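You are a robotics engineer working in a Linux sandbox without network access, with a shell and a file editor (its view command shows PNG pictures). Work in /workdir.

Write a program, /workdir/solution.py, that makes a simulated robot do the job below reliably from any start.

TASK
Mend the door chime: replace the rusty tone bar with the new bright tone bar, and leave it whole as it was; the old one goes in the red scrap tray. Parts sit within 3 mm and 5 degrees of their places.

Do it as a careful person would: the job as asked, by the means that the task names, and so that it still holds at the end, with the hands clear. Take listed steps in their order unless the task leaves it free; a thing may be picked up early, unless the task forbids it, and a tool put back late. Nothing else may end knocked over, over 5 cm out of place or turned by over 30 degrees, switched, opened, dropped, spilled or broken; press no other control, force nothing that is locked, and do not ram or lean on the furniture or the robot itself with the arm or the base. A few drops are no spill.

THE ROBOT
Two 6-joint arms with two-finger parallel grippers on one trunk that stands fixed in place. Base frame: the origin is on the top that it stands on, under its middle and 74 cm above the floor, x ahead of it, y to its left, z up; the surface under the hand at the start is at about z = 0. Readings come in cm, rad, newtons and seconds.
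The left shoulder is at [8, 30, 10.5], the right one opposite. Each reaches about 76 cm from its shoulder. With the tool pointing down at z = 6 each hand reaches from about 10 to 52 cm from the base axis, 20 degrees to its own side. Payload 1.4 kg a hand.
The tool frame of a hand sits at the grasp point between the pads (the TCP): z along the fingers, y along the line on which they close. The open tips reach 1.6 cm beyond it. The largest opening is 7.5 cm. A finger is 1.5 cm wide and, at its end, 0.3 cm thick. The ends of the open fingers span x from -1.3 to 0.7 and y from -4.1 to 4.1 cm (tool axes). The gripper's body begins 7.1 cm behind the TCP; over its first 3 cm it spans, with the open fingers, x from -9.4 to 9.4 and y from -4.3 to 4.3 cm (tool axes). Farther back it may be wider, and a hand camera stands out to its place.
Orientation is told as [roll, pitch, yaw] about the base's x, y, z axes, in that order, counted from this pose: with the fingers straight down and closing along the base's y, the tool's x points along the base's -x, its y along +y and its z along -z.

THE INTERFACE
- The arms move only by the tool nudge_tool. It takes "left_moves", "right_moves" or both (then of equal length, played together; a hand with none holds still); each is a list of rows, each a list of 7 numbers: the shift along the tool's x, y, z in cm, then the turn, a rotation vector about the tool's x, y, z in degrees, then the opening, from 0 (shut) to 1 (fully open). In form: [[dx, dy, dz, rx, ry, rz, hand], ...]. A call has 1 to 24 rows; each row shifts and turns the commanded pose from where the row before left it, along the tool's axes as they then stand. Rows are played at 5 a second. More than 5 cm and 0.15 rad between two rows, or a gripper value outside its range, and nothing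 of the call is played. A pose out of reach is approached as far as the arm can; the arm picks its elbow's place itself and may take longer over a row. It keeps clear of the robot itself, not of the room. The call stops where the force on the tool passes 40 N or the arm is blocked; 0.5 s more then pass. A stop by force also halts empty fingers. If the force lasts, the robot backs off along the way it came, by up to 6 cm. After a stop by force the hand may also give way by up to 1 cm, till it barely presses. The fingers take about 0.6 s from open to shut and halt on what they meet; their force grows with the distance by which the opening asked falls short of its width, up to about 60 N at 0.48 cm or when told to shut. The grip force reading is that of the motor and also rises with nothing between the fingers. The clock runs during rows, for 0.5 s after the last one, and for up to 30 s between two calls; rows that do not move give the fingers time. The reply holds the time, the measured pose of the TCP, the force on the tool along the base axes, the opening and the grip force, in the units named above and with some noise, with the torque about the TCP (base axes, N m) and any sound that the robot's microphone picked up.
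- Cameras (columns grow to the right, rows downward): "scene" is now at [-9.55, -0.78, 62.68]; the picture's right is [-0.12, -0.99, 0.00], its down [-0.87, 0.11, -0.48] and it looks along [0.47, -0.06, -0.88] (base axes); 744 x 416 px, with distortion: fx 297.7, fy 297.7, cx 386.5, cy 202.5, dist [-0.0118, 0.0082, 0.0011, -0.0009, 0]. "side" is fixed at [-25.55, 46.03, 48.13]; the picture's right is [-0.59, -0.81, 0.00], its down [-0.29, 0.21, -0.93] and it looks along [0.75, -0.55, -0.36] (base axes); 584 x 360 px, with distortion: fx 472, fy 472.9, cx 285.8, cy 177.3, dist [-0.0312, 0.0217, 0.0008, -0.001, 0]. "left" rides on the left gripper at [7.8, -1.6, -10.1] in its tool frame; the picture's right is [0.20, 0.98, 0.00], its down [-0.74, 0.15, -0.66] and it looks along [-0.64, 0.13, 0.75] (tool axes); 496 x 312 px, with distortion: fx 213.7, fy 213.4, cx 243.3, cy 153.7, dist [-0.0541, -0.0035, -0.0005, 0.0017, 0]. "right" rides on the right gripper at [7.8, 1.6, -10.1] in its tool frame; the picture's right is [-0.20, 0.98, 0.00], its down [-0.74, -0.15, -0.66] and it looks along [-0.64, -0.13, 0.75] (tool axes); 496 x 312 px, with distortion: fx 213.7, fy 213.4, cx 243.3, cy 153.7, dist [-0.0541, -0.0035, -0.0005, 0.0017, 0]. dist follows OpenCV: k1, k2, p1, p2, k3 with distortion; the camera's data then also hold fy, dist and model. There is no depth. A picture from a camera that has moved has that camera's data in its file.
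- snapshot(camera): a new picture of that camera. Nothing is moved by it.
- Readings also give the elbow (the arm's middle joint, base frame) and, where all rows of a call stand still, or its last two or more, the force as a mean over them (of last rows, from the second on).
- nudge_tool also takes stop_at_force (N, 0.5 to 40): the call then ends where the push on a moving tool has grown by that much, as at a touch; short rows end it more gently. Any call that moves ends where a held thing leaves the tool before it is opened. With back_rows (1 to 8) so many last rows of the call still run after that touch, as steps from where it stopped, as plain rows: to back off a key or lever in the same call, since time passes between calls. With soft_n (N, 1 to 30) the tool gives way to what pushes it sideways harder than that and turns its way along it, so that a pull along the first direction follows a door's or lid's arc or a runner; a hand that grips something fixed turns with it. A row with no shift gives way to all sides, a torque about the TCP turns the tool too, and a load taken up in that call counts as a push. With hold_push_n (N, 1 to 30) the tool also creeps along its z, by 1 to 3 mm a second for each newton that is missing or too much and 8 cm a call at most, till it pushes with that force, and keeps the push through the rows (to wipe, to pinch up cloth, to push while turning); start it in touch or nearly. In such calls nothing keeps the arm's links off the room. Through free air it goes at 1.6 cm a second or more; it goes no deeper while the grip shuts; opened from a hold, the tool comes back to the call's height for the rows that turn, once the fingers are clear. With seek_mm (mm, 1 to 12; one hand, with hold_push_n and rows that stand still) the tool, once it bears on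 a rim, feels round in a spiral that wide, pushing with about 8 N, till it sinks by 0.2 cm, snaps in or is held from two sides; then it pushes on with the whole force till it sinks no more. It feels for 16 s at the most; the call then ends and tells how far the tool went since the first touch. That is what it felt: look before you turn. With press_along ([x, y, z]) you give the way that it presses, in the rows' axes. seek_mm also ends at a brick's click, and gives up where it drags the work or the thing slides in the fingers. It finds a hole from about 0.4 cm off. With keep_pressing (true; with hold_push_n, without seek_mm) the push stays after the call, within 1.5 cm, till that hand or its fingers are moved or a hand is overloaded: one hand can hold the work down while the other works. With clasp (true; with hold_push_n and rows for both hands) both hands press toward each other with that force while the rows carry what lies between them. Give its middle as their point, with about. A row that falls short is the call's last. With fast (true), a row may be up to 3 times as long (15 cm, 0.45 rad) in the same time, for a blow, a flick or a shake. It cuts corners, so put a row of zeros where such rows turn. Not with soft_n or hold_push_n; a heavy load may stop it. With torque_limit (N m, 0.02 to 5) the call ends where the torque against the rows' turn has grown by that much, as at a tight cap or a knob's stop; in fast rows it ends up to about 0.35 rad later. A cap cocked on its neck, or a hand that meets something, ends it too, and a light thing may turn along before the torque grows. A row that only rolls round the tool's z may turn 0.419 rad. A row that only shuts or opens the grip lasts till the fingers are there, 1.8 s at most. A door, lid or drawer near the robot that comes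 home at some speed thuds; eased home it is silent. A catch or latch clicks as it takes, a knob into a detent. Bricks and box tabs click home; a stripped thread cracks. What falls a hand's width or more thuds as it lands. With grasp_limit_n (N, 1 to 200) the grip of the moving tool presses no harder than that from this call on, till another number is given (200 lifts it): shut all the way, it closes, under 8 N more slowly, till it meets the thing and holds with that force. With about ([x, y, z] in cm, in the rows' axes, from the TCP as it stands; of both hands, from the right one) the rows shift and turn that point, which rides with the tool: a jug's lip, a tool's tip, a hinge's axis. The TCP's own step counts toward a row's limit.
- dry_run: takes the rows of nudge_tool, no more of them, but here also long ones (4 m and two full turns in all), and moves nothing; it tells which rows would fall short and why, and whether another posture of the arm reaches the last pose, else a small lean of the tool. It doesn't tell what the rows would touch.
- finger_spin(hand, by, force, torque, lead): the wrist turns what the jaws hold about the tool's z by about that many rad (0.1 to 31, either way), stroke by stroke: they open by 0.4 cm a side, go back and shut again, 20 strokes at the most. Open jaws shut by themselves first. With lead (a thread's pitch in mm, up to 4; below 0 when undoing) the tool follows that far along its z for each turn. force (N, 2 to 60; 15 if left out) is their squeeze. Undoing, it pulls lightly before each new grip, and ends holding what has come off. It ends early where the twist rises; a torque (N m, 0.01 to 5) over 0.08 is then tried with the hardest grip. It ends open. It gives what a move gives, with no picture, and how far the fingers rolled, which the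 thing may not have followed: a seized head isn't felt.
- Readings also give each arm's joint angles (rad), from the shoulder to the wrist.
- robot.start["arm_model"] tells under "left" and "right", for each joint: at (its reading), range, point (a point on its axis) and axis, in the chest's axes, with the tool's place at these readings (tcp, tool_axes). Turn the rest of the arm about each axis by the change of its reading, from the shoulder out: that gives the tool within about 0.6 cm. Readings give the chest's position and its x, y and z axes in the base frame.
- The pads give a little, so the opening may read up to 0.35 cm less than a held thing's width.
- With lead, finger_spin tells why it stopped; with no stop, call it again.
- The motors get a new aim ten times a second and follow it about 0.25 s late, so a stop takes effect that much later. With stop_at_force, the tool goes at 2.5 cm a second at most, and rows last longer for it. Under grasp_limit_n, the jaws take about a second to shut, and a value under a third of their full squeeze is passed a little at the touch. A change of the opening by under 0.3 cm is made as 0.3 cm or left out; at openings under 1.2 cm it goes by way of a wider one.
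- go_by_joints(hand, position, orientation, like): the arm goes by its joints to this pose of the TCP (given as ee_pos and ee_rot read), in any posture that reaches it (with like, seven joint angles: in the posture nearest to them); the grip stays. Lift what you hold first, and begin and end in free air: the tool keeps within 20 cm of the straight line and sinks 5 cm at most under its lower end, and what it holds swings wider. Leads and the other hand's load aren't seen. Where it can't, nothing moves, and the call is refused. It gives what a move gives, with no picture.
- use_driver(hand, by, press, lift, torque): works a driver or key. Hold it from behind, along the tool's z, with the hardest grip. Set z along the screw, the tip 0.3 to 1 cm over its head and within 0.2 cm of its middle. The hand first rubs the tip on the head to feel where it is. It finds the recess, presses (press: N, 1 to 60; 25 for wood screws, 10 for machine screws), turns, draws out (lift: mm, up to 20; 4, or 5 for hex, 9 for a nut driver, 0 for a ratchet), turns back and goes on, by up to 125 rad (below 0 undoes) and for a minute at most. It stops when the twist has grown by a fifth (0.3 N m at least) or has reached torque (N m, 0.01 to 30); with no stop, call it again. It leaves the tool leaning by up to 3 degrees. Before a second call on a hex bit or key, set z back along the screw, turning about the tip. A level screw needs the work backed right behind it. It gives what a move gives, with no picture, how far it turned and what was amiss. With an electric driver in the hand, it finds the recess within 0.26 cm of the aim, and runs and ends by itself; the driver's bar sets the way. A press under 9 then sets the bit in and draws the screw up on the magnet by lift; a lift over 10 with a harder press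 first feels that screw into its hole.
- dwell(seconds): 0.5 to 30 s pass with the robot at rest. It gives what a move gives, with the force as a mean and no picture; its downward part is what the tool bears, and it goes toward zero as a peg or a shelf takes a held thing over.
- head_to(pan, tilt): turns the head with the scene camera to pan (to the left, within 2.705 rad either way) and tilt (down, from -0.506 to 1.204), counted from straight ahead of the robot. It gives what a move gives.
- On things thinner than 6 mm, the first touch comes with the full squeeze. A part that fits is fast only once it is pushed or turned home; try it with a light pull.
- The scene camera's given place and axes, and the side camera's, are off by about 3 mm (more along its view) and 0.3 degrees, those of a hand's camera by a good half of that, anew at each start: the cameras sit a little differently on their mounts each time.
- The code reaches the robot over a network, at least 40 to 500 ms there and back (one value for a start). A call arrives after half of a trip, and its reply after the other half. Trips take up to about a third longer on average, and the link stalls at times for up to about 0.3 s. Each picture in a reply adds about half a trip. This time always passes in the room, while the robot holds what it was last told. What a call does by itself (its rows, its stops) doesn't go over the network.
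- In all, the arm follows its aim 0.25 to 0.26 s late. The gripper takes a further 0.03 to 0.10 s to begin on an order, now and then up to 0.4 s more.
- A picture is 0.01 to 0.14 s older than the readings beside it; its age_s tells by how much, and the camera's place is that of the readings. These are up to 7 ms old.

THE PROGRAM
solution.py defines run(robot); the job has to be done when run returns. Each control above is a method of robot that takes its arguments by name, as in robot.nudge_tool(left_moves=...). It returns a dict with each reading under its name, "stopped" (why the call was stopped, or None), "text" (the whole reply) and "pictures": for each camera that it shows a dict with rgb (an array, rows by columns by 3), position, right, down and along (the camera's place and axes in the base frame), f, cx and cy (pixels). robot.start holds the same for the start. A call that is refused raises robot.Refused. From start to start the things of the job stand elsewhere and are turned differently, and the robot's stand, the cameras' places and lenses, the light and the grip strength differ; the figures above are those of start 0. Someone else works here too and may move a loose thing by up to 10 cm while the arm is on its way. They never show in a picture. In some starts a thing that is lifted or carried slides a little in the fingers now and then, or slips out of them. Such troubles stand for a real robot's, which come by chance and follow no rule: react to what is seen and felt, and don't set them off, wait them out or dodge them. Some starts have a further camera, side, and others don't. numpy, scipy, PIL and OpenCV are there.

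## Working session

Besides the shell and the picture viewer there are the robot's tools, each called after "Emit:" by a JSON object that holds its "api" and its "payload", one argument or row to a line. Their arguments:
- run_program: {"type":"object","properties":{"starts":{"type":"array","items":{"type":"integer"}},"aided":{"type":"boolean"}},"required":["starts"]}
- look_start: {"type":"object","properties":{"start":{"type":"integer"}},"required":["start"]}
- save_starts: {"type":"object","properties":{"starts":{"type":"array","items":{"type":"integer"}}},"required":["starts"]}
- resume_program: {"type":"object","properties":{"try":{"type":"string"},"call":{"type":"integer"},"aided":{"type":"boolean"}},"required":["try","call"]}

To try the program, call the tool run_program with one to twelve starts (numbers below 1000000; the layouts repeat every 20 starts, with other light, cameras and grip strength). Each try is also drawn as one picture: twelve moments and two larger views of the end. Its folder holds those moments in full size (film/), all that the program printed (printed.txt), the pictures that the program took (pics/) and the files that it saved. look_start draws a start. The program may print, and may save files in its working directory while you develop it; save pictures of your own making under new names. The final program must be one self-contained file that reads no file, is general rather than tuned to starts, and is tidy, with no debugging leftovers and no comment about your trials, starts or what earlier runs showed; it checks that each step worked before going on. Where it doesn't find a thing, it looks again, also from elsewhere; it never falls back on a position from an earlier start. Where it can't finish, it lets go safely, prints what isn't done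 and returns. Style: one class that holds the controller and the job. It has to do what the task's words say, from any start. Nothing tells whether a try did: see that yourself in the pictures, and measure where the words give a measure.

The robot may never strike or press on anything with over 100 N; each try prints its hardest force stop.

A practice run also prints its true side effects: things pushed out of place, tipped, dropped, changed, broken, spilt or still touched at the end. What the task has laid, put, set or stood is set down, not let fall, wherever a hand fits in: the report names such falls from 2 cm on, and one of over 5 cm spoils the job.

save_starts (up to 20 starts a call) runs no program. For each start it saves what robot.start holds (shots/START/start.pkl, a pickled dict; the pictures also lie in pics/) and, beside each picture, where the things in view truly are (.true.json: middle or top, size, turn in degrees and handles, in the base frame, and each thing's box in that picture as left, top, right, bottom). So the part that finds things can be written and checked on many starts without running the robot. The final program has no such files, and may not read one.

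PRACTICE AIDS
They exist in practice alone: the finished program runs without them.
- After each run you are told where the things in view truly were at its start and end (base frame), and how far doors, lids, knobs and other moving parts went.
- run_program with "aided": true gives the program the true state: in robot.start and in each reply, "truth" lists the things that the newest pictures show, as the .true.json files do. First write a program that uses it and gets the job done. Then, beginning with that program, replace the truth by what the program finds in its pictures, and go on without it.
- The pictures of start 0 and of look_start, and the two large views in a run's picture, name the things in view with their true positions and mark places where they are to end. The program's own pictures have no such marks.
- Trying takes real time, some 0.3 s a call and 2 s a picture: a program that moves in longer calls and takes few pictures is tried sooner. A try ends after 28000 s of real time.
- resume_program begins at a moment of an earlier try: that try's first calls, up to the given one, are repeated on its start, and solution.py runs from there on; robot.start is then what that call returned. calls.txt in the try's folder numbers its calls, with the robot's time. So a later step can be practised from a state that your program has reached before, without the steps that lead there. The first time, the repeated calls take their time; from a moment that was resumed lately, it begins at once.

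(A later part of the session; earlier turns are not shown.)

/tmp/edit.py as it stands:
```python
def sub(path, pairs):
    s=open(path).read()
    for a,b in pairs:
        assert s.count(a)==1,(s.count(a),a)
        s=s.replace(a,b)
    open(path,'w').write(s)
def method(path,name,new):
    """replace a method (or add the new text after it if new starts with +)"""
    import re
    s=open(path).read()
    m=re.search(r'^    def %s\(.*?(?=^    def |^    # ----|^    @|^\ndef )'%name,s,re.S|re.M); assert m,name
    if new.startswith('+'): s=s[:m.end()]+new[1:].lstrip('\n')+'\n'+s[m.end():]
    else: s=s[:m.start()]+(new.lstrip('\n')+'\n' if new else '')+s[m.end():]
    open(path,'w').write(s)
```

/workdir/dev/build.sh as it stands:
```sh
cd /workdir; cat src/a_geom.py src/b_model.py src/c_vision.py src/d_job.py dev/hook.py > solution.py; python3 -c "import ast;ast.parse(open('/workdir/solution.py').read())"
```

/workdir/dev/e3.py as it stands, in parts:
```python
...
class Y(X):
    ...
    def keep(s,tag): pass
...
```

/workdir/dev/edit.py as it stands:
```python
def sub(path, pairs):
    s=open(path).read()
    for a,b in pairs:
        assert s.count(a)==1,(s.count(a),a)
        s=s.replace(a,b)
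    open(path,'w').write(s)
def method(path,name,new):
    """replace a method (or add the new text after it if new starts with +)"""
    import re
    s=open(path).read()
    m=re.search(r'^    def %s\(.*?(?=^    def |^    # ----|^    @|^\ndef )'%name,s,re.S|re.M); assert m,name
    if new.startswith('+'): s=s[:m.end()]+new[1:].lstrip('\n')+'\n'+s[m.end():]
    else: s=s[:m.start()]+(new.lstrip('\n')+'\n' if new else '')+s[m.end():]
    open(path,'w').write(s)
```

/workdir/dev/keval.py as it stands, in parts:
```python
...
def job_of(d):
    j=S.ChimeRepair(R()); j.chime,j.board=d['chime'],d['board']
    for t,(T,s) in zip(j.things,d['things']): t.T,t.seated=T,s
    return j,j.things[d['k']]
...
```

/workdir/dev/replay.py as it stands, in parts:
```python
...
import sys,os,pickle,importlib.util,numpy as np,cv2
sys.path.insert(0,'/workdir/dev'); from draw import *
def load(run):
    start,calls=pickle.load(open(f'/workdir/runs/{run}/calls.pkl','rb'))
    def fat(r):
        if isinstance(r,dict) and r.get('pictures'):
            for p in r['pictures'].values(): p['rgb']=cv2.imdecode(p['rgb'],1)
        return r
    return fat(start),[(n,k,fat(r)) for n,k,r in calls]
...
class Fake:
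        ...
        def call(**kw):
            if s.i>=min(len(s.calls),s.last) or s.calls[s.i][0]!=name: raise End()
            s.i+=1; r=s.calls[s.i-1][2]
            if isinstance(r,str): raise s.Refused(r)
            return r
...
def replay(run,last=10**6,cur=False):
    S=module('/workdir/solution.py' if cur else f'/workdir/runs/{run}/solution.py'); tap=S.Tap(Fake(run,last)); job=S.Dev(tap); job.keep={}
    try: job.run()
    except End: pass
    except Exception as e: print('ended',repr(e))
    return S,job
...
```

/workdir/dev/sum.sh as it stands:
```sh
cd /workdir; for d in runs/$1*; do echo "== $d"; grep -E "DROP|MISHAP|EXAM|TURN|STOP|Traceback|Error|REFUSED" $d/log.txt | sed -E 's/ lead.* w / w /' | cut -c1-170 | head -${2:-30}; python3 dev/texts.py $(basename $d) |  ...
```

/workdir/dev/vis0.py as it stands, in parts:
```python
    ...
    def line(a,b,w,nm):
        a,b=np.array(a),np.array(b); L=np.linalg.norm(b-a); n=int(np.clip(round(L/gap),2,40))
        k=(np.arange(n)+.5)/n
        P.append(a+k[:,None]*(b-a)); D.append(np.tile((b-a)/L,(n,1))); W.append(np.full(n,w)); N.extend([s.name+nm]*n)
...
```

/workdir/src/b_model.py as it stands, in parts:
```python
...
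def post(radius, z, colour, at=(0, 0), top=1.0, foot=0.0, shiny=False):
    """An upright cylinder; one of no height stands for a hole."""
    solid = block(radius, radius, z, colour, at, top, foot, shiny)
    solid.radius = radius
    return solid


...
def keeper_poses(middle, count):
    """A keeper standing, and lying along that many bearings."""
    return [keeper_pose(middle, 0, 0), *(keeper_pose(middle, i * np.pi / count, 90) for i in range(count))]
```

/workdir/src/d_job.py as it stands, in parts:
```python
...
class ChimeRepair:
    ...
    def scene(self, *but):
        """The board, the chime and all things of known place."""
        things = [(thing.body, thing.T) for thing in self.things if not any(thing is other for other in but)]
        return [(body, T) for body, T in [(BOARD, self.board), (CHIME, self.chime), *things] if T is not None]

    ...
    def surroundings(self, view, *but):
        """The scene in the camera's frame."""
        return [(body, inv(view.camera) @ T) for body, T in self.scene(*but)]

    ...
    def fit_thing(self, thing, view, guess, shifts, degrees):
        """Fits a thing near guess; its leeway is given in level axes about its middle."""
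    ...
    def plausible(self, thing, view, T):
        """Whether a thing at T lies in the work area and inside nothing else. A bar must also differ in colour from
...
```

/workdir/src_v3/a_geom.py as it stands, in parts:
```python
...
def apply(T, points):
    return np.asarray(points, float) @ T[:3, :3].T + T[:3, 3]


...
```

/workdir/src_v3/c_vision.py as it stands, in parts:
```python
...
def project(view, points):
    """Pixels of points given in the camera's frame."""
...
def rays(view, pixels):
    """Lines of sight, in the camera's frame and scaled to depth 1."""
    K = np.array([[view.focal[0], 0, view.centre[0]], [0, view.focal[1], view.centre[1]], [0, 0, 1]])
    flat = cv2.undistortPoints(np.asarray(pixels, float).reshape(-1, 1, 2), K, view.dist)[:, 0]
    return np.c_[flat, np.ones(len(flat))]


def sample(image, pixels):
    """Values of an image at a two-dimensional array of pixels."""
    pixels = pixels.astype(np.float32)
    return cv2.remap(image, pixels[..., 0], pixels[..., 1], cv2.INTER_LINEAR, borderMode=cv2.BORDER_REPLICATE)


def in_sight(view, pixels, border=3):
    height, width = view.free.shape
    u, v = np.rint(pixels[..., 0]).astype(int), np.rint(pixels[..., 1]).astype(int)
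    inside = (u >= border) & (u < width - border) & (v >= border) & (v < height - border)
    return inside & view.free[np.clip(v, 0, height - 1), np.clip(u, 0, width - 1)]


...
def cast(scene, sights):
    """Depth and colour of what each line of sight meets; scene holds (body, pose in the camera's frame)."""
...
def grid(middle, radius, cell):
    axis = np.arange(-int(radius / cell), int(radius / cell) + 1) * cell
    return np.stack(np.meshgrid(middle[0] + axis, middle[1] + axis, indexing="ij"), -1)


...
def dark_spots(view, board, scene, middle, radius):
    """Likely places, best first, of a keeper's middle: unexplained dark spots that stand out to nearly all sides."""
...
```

```bash
cd /workdir && cat > dev/raw.py <<'E'
"""raw.py RUN call... : the raw pictures of these calls, side by side"""
import sys,os; sys.path.insert(0,'/workdir/dev')
from replay import *
start,calls=load(sys.argv[1]); ims=[]; sc=float(os.environ.get('SC',1.3))
for n in map(int,sys.argv[2:]):
    p=next(iter(calls[n-1][2]['pictures'].values())); im=cv2.resize(p['rgb'][...,::-1],None,fx=sc,fy=sc,interpolation=cv2.INTER_CUBIC).copy()
    cv2.putText(im,str(n),(3,14),0,.5,(0,255,255)); ims.append(im)
grid(ims,int(os.environ.get('NC',2)))
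E
python3 dev/raw.py 033_start34 198 200 202 && awk '$1>=202 && $1<=243' runs/033_start34/log.txt | grep -E " move | EXAM| scene" | sed -E 's/ lead.* w / w /' | cut -c1-60
```

```text
202 279.0 EXAMINED [ 4.69 -4.05  4.39] [-1.    0.   -0.01] [
203 286.1 move r tip [4.34 -12.50 10.83] w 7.50 off [-0.06 -
205 289.8 move r tip [5.33 -7.85 7.00] w 7.50 off [0.28 -0.1
207 293.6 move r tip [2.83 -17.07 6.98] w 7.50 off [0.33 -0.
209 299.6 move r tip [0.54 -14.60 7.09] w 7.50 off [0.16 -0.
211 307.2 move r tip [-15.92 12.24 7.39] w 7.50 off [0.08 -0
213 310.5 move r tip [-15.99 6.21 7.32] w 7.50 off [0.00 -0.
215 316.7 move r tip [-8.60 -34.94 12.36] w 7.50 off [0.03 0
216 316.7 look scene sc 0.95 sup 159 x [0.06 0.06 -0.30][0.2
217 324.2 move r tip [4.80 -7.71 7.14] w 7.50 off [-0.06 -0.
219 328.1 move r tip [6.26 -7.82 6.89] w 7.50 off [-0.10 -0.
221 334.4 move r tip [3.02 -4.72 7.22] w 7.50 off [0.03 -0.2
223 341.5 move r tip [-8.65 -35.04 11.86] w 7.50 off [-0.01 
224 344.6 move l tip [-10.05 27.09 7.07] w 7.50 off [-0.06 -
226 348.6 move l tip [-9.98 33.07 7.17] w 7.50 off [0.02 -0.
228 354.3 move l tip [-8.96 50.60 12.37] w 7.50 off [-0.11 -
229 358.1 move r tip [8.08 -6.91 10.77] w 7.50 off [-0.29 -0
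231 362.4 move r tip [-2.06 6.37 7.29] w 7.50 off [0.07 -0.0
233 365.8 move r tip [-2.01 0.26 7.10] w 7.50 off [0.12 -0.1
235 371.6 move r tip [-9.42 6.47 7.38] w 7.50 off [0.06 -0.2
237 378.7 move r tip [-0.80 0.23 7.42] w 7.50 off [-0.21 0.1
239 382.3 move r tip [-0.48 -6.21 7.03] w 7.50 off [0.09 -0.
241 388.4 move r tip [-5.99 -4.05 7.14] w 7.50 off [0.08 -0.
242 388.4 EXAMINED [-3.2  -3.91  4.37] [-1.    0.03  0.01] [
243 393.5 move r tip [-2.92 -3.97 8.33] w 3.23 off [0.07 -0.
```

View /tmp/a.png

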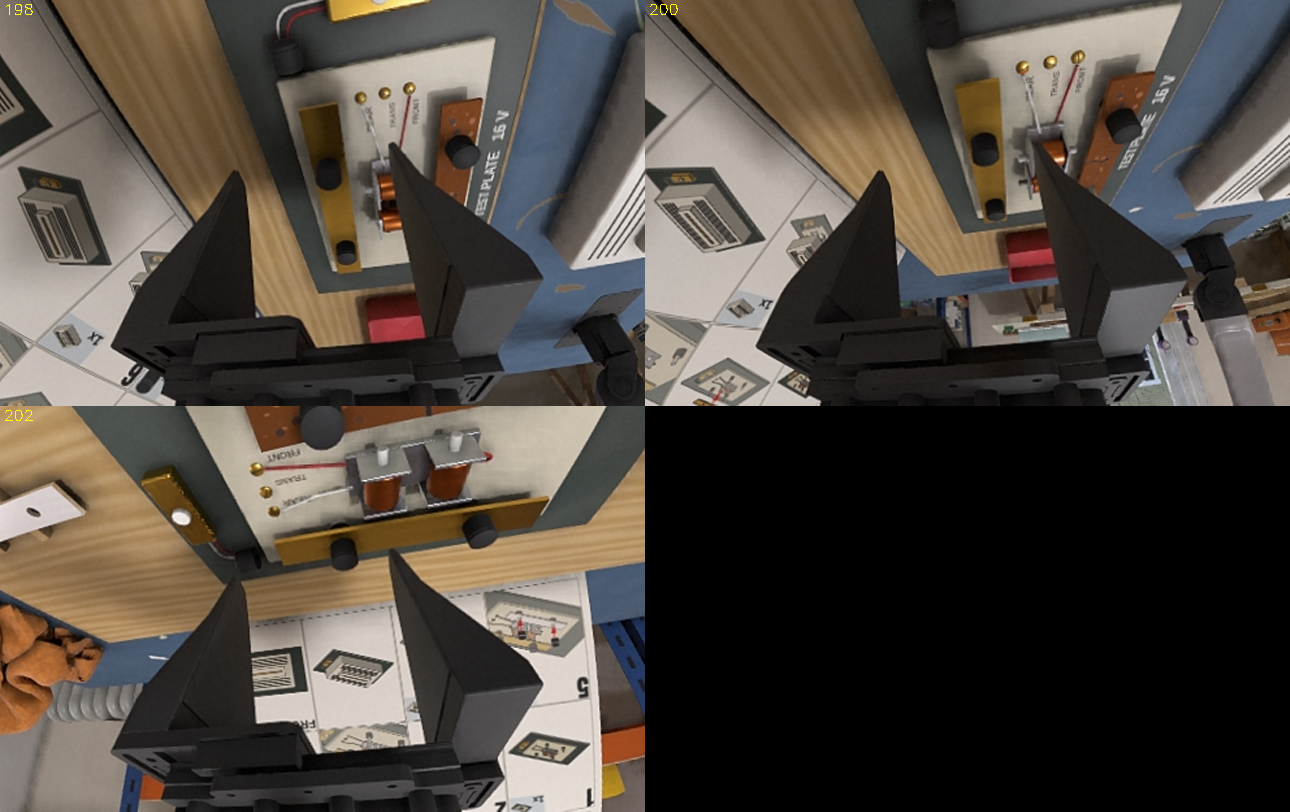

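```bash
cd /workdir && cat > dev/ortho.py <<'E'
"""ortho.py RUN x y radius z call... : views rectified onto a level plane of the chime frame"""
import sys,os; sys.path.insert(0,'/workdir/dev')
from replay import *
run=sys.argv[1]; x,y,r,z=map(float,sys.argv[2:6]); want=list(map(int,sys.argv[6:]))
S,job=replay(run,max(want)); ims=[]; s=150/r
for n in want:
    v=job.keep[n][0]
    X,Y=np.meshgrid(np.arange(x+r,x-r,-1/s),np.arange(y+r,y-r,-1/s),indexing='ij')
    T=np.linalg.inv(v.camera)@job.chime
    im=S.sample(cv2.resize(v.rgb,None,fx=3,fy=3,interpolation=cv2.INTER_CUBIC),(S.project(v,S.apply(T,np.stack([X,Y,0*X+z],-1)))+.5)*3-.5)
    im=(255*(np.clip(im,0,255)/255)**.6).astype('u1')[...,::-1].copy()
    for k in range(int(np.ceil(x-r)),int(x+r)+1):
        for j in range(int(np.ceil(y-r)),int(y+r)+1): cv2.circle(im,(int((y+r-j)*s),int((x+r-k)*s)),1,(0,255,0),-1)
    cv2.putText(im,'%d eye %s'%(n,np.linalg.inv(T)[:3,3].round(0)),(3,12),0,.4,(0,255,255)); ims.append(im[:300,:300])
grid(ims,4)
E
awk '$1<=192' runs/033_start34/log.txt | grep -E " move r" | awk '{print $1,$6,$7,$8}' | tr '\n' ';' | cut -c1-1500; grep " look right" runs/033_start34/log.txt | awk '$1<192{printf "%s ",$1}'
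```

```text
2 [0.08 -0.26 10.28];4 [0.11 -0.08 7.89];14 [-0.07 0.01 7.37];15 [-22.77 1.74 5.09];24 [-22.67 2.10 7.49];26 [-4.08 3.93 7.82];28 [-3.90 4.01 6.00];54 [-3.96 3.85 6.14];61 [-1.08 6.81 13.20];62 [-0.74 10.12 7.21];64 [1.32 3.66 7.03];66 [-1.56 6.53 7.62];68 [1.40 6.67 7.11];70 [1.50 6.73 4.53];78 [1.66 6.53 7.48];79 [1.59 9.38 7.22];81 [1.33 3.84 6.95];83 [-1.56 6.67 7.51];85 [1.29 6.75 7.05];87 [1.44 6.68 4.72];103 [5.18 -22.82 2.52];112 [4.85 -23.16 4.11];114 [5.07 -20.24 7.17];116 [5.07 -25.86 7.15];118 [2.07 -22.91 7.00];120 [4.92 -22.76 5.59];122 [4.99 -22.78 3.27];130 [5.13 -23.09 2.35];141 [5.06 -23.13 3.68];143 [4.96 -20.14 6.67];145 [5.14 -26.00 7.13];147 [2.17 -22.86 7.07];149 [5.19 -23.35 5.61];151 [5.09 -23.17 3.21];165 [5.13 -22.80 2.80];174 [4.99 -22.54 4.22];176 [4.89 -19.88 7.13];178 [5.33 -26.51 7.15];180 [2.32 -23.37 7.09];182 [5.18 -23.55 5.09];184 [5.31 -23.45 3.13];
3 5 11 16 25 27 29 35 63 65 67 69 71 80 82 84 86 88 101 104 113 115 117 119 121 123 129 131 142 144 146 148 150 152 164 166 175 177 179 181 183 185 191 
```

```bash
cd /workdir && python3 dev/ortho.py 033_start34 3.5 -10 3.5 2.5 27 63 65 67 69 119 177 198
```

```text
The keeper slipped out of the fingers.
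The fingers did not get down beside the keeper.
The keeper slipped out of the fingers.
```

View /tmp/a.png

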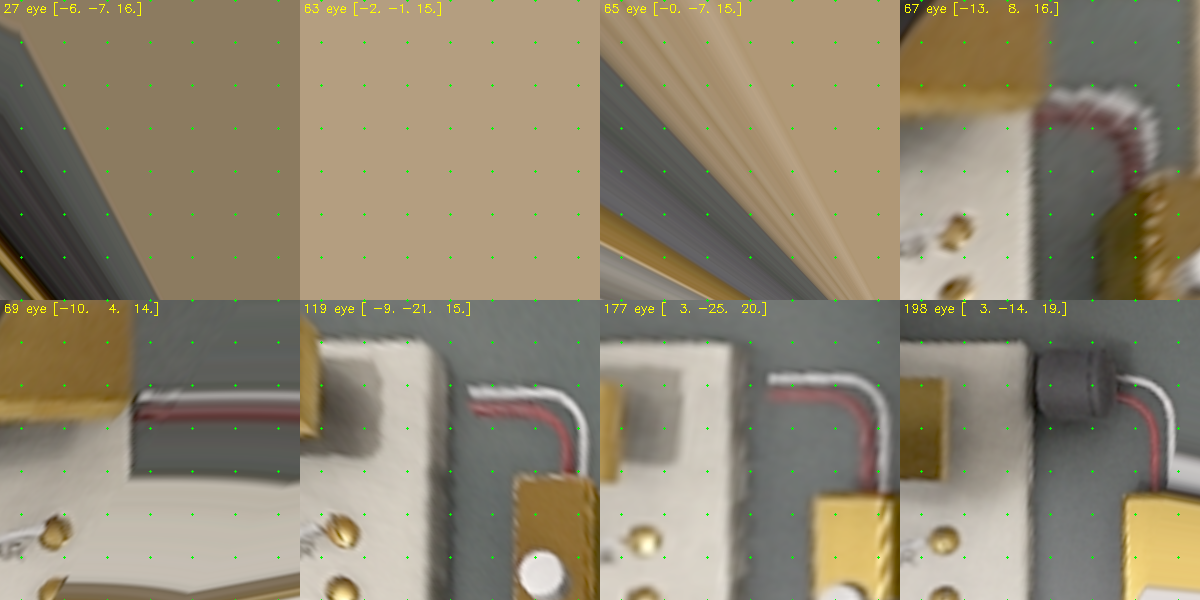

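```bash
cd /workdir && cat dev/kdata.py dev/keval.py; ls -la /tmp/*.pkl; grep -c EXAMINED runs/*/log.txt | grep -v ":0"
```

```text
"""kdata.py RUN... : stores every view taken while a keeper was lost, with the scene and the keeper's true middle"""
import sys,pickle,copy,re; sys.path.insert(0,'/workdir/dev')
from replay import *
def collect(run,true=None,last=10**6):
    S=module(f'/workdir/runs/{run}/solution.py'); fake=Fake(run,last); tap=S.Tap(fake); job=S.Dev(tap); out=[]
    spot=job.spot
    def spy(thing,view,middle,radius):
        if thing.small:
            out.append(dict(run=run,n=tap.n,view=view,middle=np.array(middle),radius=radius,chime=job.chime,board=job.board,k=[i for i,t in enumerate(job.things) if t is thing][0],
               things=[(None if t.T is None else t.T.copy(),t.seated) for t in job.things],true=None if true is None else S.apply(job.chime,true)))
        return spot(thing,view,middle,radius)
    job.spot=spy; note=job.note
    def spynote(kind,*a):
        if kind=='gripped' and abs(job.state[a[0]+'_width']-1.45)<0.2:
            for d in out:
                if d['true'] is None: d['true']=S.apply(job.things[d['k']].T,S.KEEPER_MIDDLE)
        note(kind,*a)
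    job.note=spynote
    try: job.run()
    except End: pass
    except Exception as e: print('ended',repr(e))
    return [d for d in out if d['true'] is not None]
if __name__=='__main__':
    run=sys.argv[1]; d=collect(run,eval(sys.argv[2]) if len(sys.argv)>2 else None,int(sys.argv[3]) if len(sys.argv)>3 else 10**6)
    pickle.dump(d,open(f'/tmp/k_{run}.pkl','wb')); print(run,len(d),sorted({tuple(np.round((np.linalg.inv(x['chime'])@np.r_[x['true'],1])[:3],0).tolist()) for x in d}))
import sys,pickle,glob,time; sys.path.insert(0,'/workdir/dev')
from replay import *
S=module('/workdir/solution.py')
class R:
    class Refused(Exception): pass
    start=pickle.load(open('/workdir/shots/0/start.pkl','rb'))
def job_of(d):
    j=S.ChimeRepair(R()); j.chime,j.board=d['chime'],d['board']
    for t,(T,s) in zip(j.things,d['things']): t.T,t.seated=T,s
    return j,j.things[d['k']]
if __name__=='__main__':
  tot=np.zeros(4,int)
  for f in sorted(glob.glob('/tmp/k_*%s*.pkl'%sys.argv[1])):
    row=[]
    for d in pickle.load(open(f,'rb')):
        v=d['view']; j,k=job_of(d); p=S.apply(S.inv(v.camera),d['true'])
        if not (p[2]>2 and S.in_sight(v,S.project(v,p),6)): continue
        if S.cast(j.surroundings(v,k),(p/p[2])[None])[0][0]<p[2]-0.5: continue
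        mid,rad=(d['middle'],d['radius']) if np.linalg.norm((d['middle']-d['true'])[:2])<d['radius']-1 else (d['true']+[3,-2,0],8)
        spots=S.dark_spots(v,j.board,j.scene(k),mid,rad)
        def off(x): a=S.apply(S.inv(v.camera),x); return np.linalg.norm(a/np.linalg.norm(a)*np.linalg.norm(p)-p)
        rank=next((i for i,x in enumerate(spots) if off(x)<0.9),'-')
        fits=[]; j.note=lambda kind,t,v,f: fits.append(f)
        res=j.spot(k,v,mid,rad) if len(sys.argv)<3 else []
        r2=next((i for i,T in enumerate(res) if off(S.apply(T,S.KEEPER_MIDDLE))<0.7),'-')
        sc=max([f.score for f in fits if off(S.apply(f.pose,S.KEEPER_MIDDLE))<0.7],default=0)
        row.append('%d(%.0fcm r%d):%s/%d,%s/%d,%.2f'%(d['n'],p[2],rad,rank,len(spots),r2,len(res),sc)); tot+=[1,rank!='-',rank==0,r2==0]
    print(f[7:-4],' '.join(row))
  print('n, among spots, first spot, first fit',tot)
-rw-r--r-- 1 agent agent  12857896 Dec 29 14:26 /tmp/job.pkl
-rw-r--r-- 1 agent agent   8054096 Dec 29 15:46 /tmp/k_019_start26.pkl
-rw-r--r-- 1 agent agent   8054096 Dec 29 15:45 /tmp/k_019_start28.pkl
-rw-r--r-- 1 agent agent  40268432 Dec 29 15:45 /tmp/k_020_start26.pkl
-rw-r--r-- 1 agent agent  80533112 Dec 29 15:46 /tmp/k_020_start28.pkl
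-rw-r--r-- 1 agent agent  90598472 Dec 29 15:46 /tmp/k_027_start34.pkl
-rw-r--r-- 1 agent agent 134025039 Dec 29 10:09 /tmp/keep005.pkl
-rw-r--r-- 1 agent agent       823 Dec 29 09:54 /tmp/par.pkl
runs/018_start28/log.txt:3
runs/019_start26/log.txt:3
runs/019_start28/log.txt:1
runs/020_start26/log.txt:5
runs/020_start28/log.txt:7
runs/021_start21/log.txt:1
runs/025_start21/log.txt:1
runs/027_start34/log.txt:13
runs/033_start22/log.txt:23
runs/033_start26/log.txt:6
runs/033_start34/log.txt:9
runs/033_start40/log.txt:11
```

```bash
cd /workdir && python3 - <<'E'
import sys; sys.path.insert(0,'dev')
from edit import *
sub('dev/kdata.py',[("true=None if true is None else S.apply(job.chime,true)))","true=None))"),
("    return [d for d in out if d['true'] is not None]","    for d in out:\n        if d['true'] is None and true is not None: d['true']=S.apply(d['chime'],true)\n    return [d for d in out if d['true'] is not None]")])
E
(python3 dev/kdata.py 033_start34 "(5.0,-10.5,2.7)" 242 | tail -1; python3 dev/kdata.py 033_start40 None 525 | tail -1) > /tmp/o1 2>&1 &
(python3 dev/kdata.py 033_start22 "(-10.1,-11.85,0.8)" 320 | tail -1; python3 dev/kdata.py 033_start26 None 290 | tail -1) > /tmp/o2 2>&1; wait; cat /tmp/o1 /tmp/o2
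```

```text
033_start34 37 [(1.0, 7.0, 3.0), (5.0, -23.0, 2.0), (5.0, -10.0, 3.0)]
033_start40 42 [(-1.0, -4.0, 3.0), (2.0, 5.0, 3.0), (5.0, -23.0, 2.0)]
033_start22 60 [(-10.0, -12.0, 1.0), (-7.0, -9.0, 3.0), (5.0, -23.0, 2.0)]
033_start26 51 [(-12.0, -6.0, 1.0), (5.0, -23.0, 2.0)]
```

```bash
cd /workdir && sh dev/build.sh && cat > dev/kfeat.py <<'E'
import sys; sys.path.insert(0,'/workdir/dev')
from keval import *
from multiprocessing import Pool
def feats(f):
    out=[]
    for d in pickle.load(open(f,'rb')):
        v=d['view']; j,k=job_of(d); p=S.apply(S.inv(v.camera),d['true'])
        vis=bool(p[2]>2 and S.in_sight(v,S.project(v,p),6)) and S.cast(j.surroundings(v,k),(p/p[2])[None])[0][0]>=p[2]-0.5
        def off(x): a=S.apply(S.inv(v.camera),x); return np.linalg.norm(a/np.linalg.norm(a)*np.linalg.norm(p)-p)
        got={}; pk=S.peaks
        def spy(score,*a): r=pk(score,*a); got['s']=[score[i] for i in r]; return r
        S.peaks=spy; spots=S.dark_spots(v,j.board,j.scene(k),d['middle'],d['radius']); S.peaks=pk
        for rank,(pt,ds) in enumerate(zip(spots,got['s'])):
            fits=[j.fit_thing(k,v,g,(0.4,0.4,0.05),(0.3,0.3,15)) for g in S.keeper_poses(pt,4)]
            rows=[]
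            for one in fits:
                m=S.apply(one.pose,S.KEEPER_MIDDLE); c=S.apply(S.inv(v.camera),m); px=S.project(v,c); r=1.5*v.focal[0]/c[2]*1.3
                U=np.stack(np.meshgrid(np.linspace(-r,r,25),np.linspace(-r,r,25)),-1)+px
                def mask(grow):
                    body=[S.post(0.78+grow,(-grow,1.4+grow),S.RUBBER)]
                    return S.cast([(body,one.T)],S.rays(v,U))[0].reshape(25,25)
                other=S.cast(j.surroundings(v,k),S.rays(v,U))[0].reshape(25,25)
                free=S.in_sight(v,U); din=mask(-0.15)
                inner=np.isfinite(din)&free&(other>din-0.4); ring=np.isfinite(mask(0.5))&~np.isfinite(mask(0.15))&free
                col=S.sample(cv2.GaussianBlur(v.rgb,(0,0),0.8),U)/v.gain
                rows.append(dict(score=one.score,ends=one.ends,sup=one.support,true=off(m)<0.7,rel=S.apply(S.inv(j.chime),m),ok=j.plausible(k,v,one.pose),inner=col[inner],ring=col[ring],dist=np.linalg.norm(c)))
            out.append(dict(run=d['run'],n=d['n'],vis=vis,rank=rank,ds=ds,radius=d['radius'],fits=rows,truth=S.apply(S.inv(j.chime),d['true']),near=np.linalg.norm((d['middle']-d['true'])[:2])<d['radius']))
    return out
if __name__=='__main__':
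    with Pool(2) as P: R=sum(P.map(feats,sorted(glob.glob('/tmp/k_*.pkl')),1),[])
    pickle.dump(R,open('/tmp/kfeat.pk','wb')); print(len(R))
E
OMP_NUM_THREADS=1 OPENBLAS_NUM_THREADS=1 timeout 570 python3 dev/kfeat.py
```

```text
1478
```

```bash
cd /workdir && cat > dev/kplot.py <<'E'
import pickle,numpy as np,cv2
R=pickle.load(open('/tmp/kfeat.pk','rb'))
rows=[]
for c in R:
    fs=[f for f in c['fits'] if f['ok'] and f['sup']>6 and len(f['inner'])>10 and len(f['ring'])>10]
    if not fs: continue
    f=max(fs,key=lambda f:f['score']+0.5*f['ends']+0.3*np.log(f['sup']))
    if not f['true'] and np.linalg.norm((f['rel']-c['truth'])[:2])<1.8: continue
    li,lr=np.log(f['inner']+12),np.log(f['ring']+12)
    rub=np.log(np.array([42,42,46.])+12)
    def tint(l): o=l-rub; return o-o.mean(1,keepdims=True)
    t=np.linalg.norm(tint(li),axis=1)
    rows.append((f['true'],f['score'],f['ends'],f['sup'],c['ds'],np.median(t),np.percentile(t,80),np.median((li-rub).mean(1)),np.percentile((li-rub).mean(1),80),f['dist'],*f['rel'],c['run'],c['n']))
A=np.array([r[:13] for r in rows],float); T=A[:,0]>0
print(T.sum(),(~T).sum())
np.set_printoptions(precision=2,suppress=True,linewidth=200)
for name,i in (('score',1),('ends',2),('sup',3),('ds',4),('tint50',5),('tint80',6),('shade50',7),('shade80',8)):
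    print(name,'T',np.percentile(A[T,i],[0,5,15,50,85,95,100]),' F(sc>.55)',np.percentile(A[~T&(A[:,1]>0.55),i],[0,5,15,50,85,95,100]))
im=np.full((420,1260,3),255,'u1')
for k,(i,lo,hi) in enumerate(((4,0,1),(6,0,0.4),(8,-0.6,1.0))):
    for r in A[np.argsort(A[:,0])]:
        cv2.circle(im,(int(420*k+10+400*(r[1]-0.3)/0.7),int(410-400*(r[i]-lo)/(hi-lo))),2,(0,160,0) if r[0] else (0,0,255),-1) if r[1]>0.3 else 0
    cv2.rectangle(im,(420*k+10,10),(420*k+410,410),(0,0,0)); cv2.line(im,(420*k+210,10),(420*k+210,410),(180,180,180))
cv2.imwrite('/tmp/a.png',im); pickle.dump(rows,open('/tmp/krows.pk','wb'))
E
python3 dev/kplot.py
```

```text
243 1139
score T [0.47 0.57 0.66 0.87 1.   1.   1.  ]  F(sc>.55) [0.55 0.56 0.57 0.63 0.74 0.83 1.  ]
ends T [0.45 0.57 0.7  0.88 0.96 0.96 0.96]  F(sc>.55) [0.09 0.38 0.49 0.67 0.85 0.93 0.96]
sup T [14.2  19.8  23.03 30.9  37.31 38.1  42.1 ]  F(sc>.55) [ 8.2  11.42 14.   18.1  23.   25.49 30.  ]
ds T [0.15 0.24 0.48 0.74 0.88 0.91 0.98]  F(sc>.55) [0.15 0.22 0.32 0.45 0.63 0.74 0.86]
tint50 T [0.01 0.05 0.06 0.09 0.15 0.17 0.27]  F(sc>.55) [0.05 0.07 0.09 0.15 0.43 0.92 1.13]
tint80 T [0.02 0.06 0.07 0.11 0.2  0.24 0.35]  F(sc>.55) [0.06 0.08 0.11 0.2  0.57 0.96 1.2 ]
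shade50 T [-0.62 -0.4  -0.33 -0.12  0.05  0.12  0.23]  F(sc>.55) [-0.64 -0.24 -0.09  0.12  0.46  0.72  0.94]
shade80 T [-0.36 -0.22 -0.14  0.1   0.22  0.3   1.1 ]  F(sc>.55) [-0.38 -0.14  0.05  0.3   0.64  0.85  1.17]
```

View /tmp/a.png

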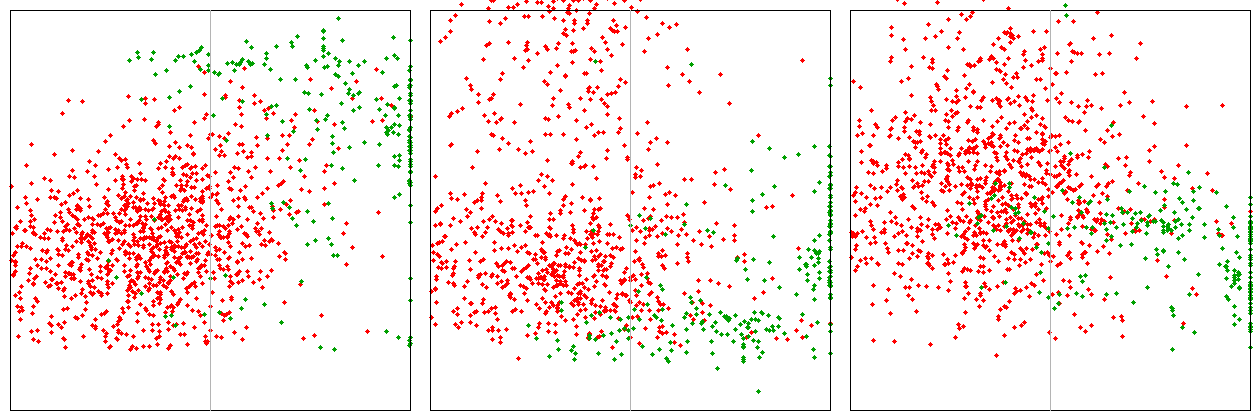

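```bash
cd /workdir && python3 - <<'E'
import pickle,numpy as np,collections
from scipy.optimize import minimize
np.set_printoptions(precision=2,suppress=True,linewidth=200)
rows=pickle.load(open('/tmp/krows.pk','rb')); A=np.array([r[:13] for r in rows],float); T=A[:,0]>0
def rep(name,m):
    out=[]
    for q in (3,7,12,20):
        th=np.percentile(m[T],q); out.append('miss %d%%: th %.2f FP %d'%(q,th,(m[~T]>th).sum()))
    print(name,' | '.join(out))
rep('score',A[:,1])
for name,X in (('sc,ds',A[:,[1,4]]),('sc,ds,sup',np.c_[A[:,[1,4]],A[:,3]]),('ds,sup',A[:,[4,3]]),('sc,ds,sup,tint,shade',np.c_[A[:,[1,4]],A[:,3],A[:,6],A[:,7]])):
    X1=np.c_[X,np.ones(len(X))]
    w=minimize(lambda w:np.logaddexp(0,-(2*T-1)*(X1@w)).sum()+0.001*w@w,np.zeros(X1.shape[1])).x
    rep(name+str(w/abs(w[0])),X@w[:-1]/abs(w[0]))
m=A[:,3]/40+0.4*A[:,4]+0.3*A[:,1]
rep('mine',m)
fp=[(round(mm,2),r[-2][:3]+r[-2][-2:],r[-1],np.round(r[10:13]).astype(int).tolist(),round(r[1],2),round(r[3]),round(r[4],2),round(r[9])) for r,mm in zip(rows,m) if not r[0] and mm>1.04]
for x in sorted(fp)[::-1][:28]: print(*x)
print('low true')
for x in sorted([(round(mm,2),r[-2][:3]+r[-2][-2:],r[-1],np.round(r[10:13]).astype(int).tolist(),round(r[1],2),round(r[3]),round(r[4],2),round(r[9])) for r,mm in zip(rows,m) if r[0]])[:18]: print(*x)
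E
```

```text
score miss 3%: th 0.55 FP 571 | miss 7%: th 0.59 FP 414 | miss 12%: th 0.64 FP 260 | miss 20%: th 0.70 FP 134
sc,ds[ 1.    0.5  -1.11] miss 3%: th 0.77 FP 536 | miss 7%: th 0.92 FP 196 | miss 12%: th 1.00 FP 99 | miss 20%: th 1.06 FP 61
sc,ds,sup[  1.     9.89   0.71 -24.57] miss 3%: th 17.47 FP 435 | miss 7%: th 22.07 FP 71 | miss 12%: th 23.23 FP 37 | miss 20%: th 25.51 FP 12
ds,sup[ 1.    0.07 -2.43] miss 3%: th 1.72 FP 441 | miss 7%: th 2.19 FP 65 | miss 12%: th 2.31 FP 34 | miss 20%: th 2.51 FP 12
sc,ds,sup,tint,shade[ 1.    2.6   0.25 -8.93 -1.51 -7.36] miss 3%: th 5.23 FP 171 | miss 7%: th 6.71 FP 49 | miss 12%: th 7.15 FP 29 | miss 20%: th 8.03 FP 6
mine miss 3%: th 0.82 FP 363 | miss 7%: th 0.98 FP 76 | miss 12%: th 1.04 FP 37 | miss 20%: th 1.13 FP 13
1.27 03326 148 [-10, -33, 1] 0.93 28 0.72 86
1.26 02028 180 [-4, -3, 6] 0.95 26 0.78 24
1.25 02028 130 [-5, -4, 6] 0.9 27 0.78 16
1.22 02734 116 [-25, -26, 1] 0.86 26 0.8 76
1.2 03326 120 [-20, -22, 1] 0.87 26 0.71 76
1.2 02028 72 [3, 3, 6] 0.77 30 0.57 18
1.19 02734 150 [0, 0, 6] 0.81 29 0.55 23
1.18 03322 141 [-1, -10, 3] 0.77 29 0.56 17
1.17 03322 261 [5, -34, 2] 0.83 25 0.75 93
1.17 03322 147 [6, -34, 2] 0.84 25 0.72 93
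1.14 02028 173 [-10, 33, 1] 0.83 22 0.83 80
1.14 01928 74 [0, 10, 3] 0.71 27 0.65 19
1.13 03334 82 [3, 2, 6] 0.71 30 0.41 14
1.12 03326 207 [0, 0, 6] 0.78 26 0.57 24
1.12 03322 313 [5, -34, 2] 0.79 24 0.72 93
1.11 02028 119 [-4, -5, 5] 0.97 21 0.76 27
1.1 02028 124 [-1, -11, 3] 0.72 26 0.58 23
1.09 02028 119 [-5, -7, 3] 1.0 20 0.73 29
1.08 02028 173 [-25, -31, 1] 0.73 22 0.79 75
1.08 02028 130 [-1, -5, 3] 0.91 19 0.82 22
1.08 02028 112 [-25, -31, 1] 0.74 22 0.77 75
1.07 03326 141 [1, -11, 3] 0.72 24 0.64 19
1.07 03326 135 [2, -14, 3] 0.74 25 0.54 27
1.07 03322 279 [-2, -14, 3] 0.69 26 0.52 17
1.07 02734 178 [-25, -26, 1] 0.73 22 0.77 76
1.07 02734 116 [-10, -32, 1] 0.87 22 0.65 84
1.07 02028 180 [-4, -5, 5] 0.95 20 0.72 27
1.07 01928 70 [3, 3, 6] 0.75 27 0.42 18
low true
0.7 03322 317 [-10, -11, 1] 0.58 17 0.24 20
0.71 03322 285 [-10, -12, 1] 0.47 17 0.37 19
0.73 03322 273 [-10, -12, 1] 0.49 18 0.33 19
0.75 03322 287 [-10, -11, 1] 0.53 19 0.29 21
0.77 03340 353 [2, 4, 5] 0.57 20 0.23 16
0.78 03322 291 [-10, -12, 1] 0.64 20 0.24 20
0.78 03326 195 [-12, -5, 1] 0.84 14 0.42 33
0.81 03326 195 [-12, -6, 1] 0.79 15 0.51 33
0.82 02026 182 [-1, -19, 3] 0.59 22 0.21 17
0.85 03326 145 [-12, -5, 1] 0.55 20 0.48 21
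0.86 03322 230 [-10, -12, 1] 0.71 22 0.25 21
0.92 03340 361 [1, 2, 6] 0.59 24 0.33 15
0.93 03322 118 [-7, -9, 2] 1.0 21 0.27 20
0.94 01928 76 [0, 8, 3] 1.0 23 0.17 20
0.96 03326 180 [-12, -5, 1] 0.51 18 0.87 20
0.97 03326 183 [-12, -6, 1] 0.6 19 0.8 37
0.97 03334 210 [5, -11, 3] 0.87 26 0.15 20
0.98 03326 156 [-12, -6, 1] 0.53 19 0.88 20
```

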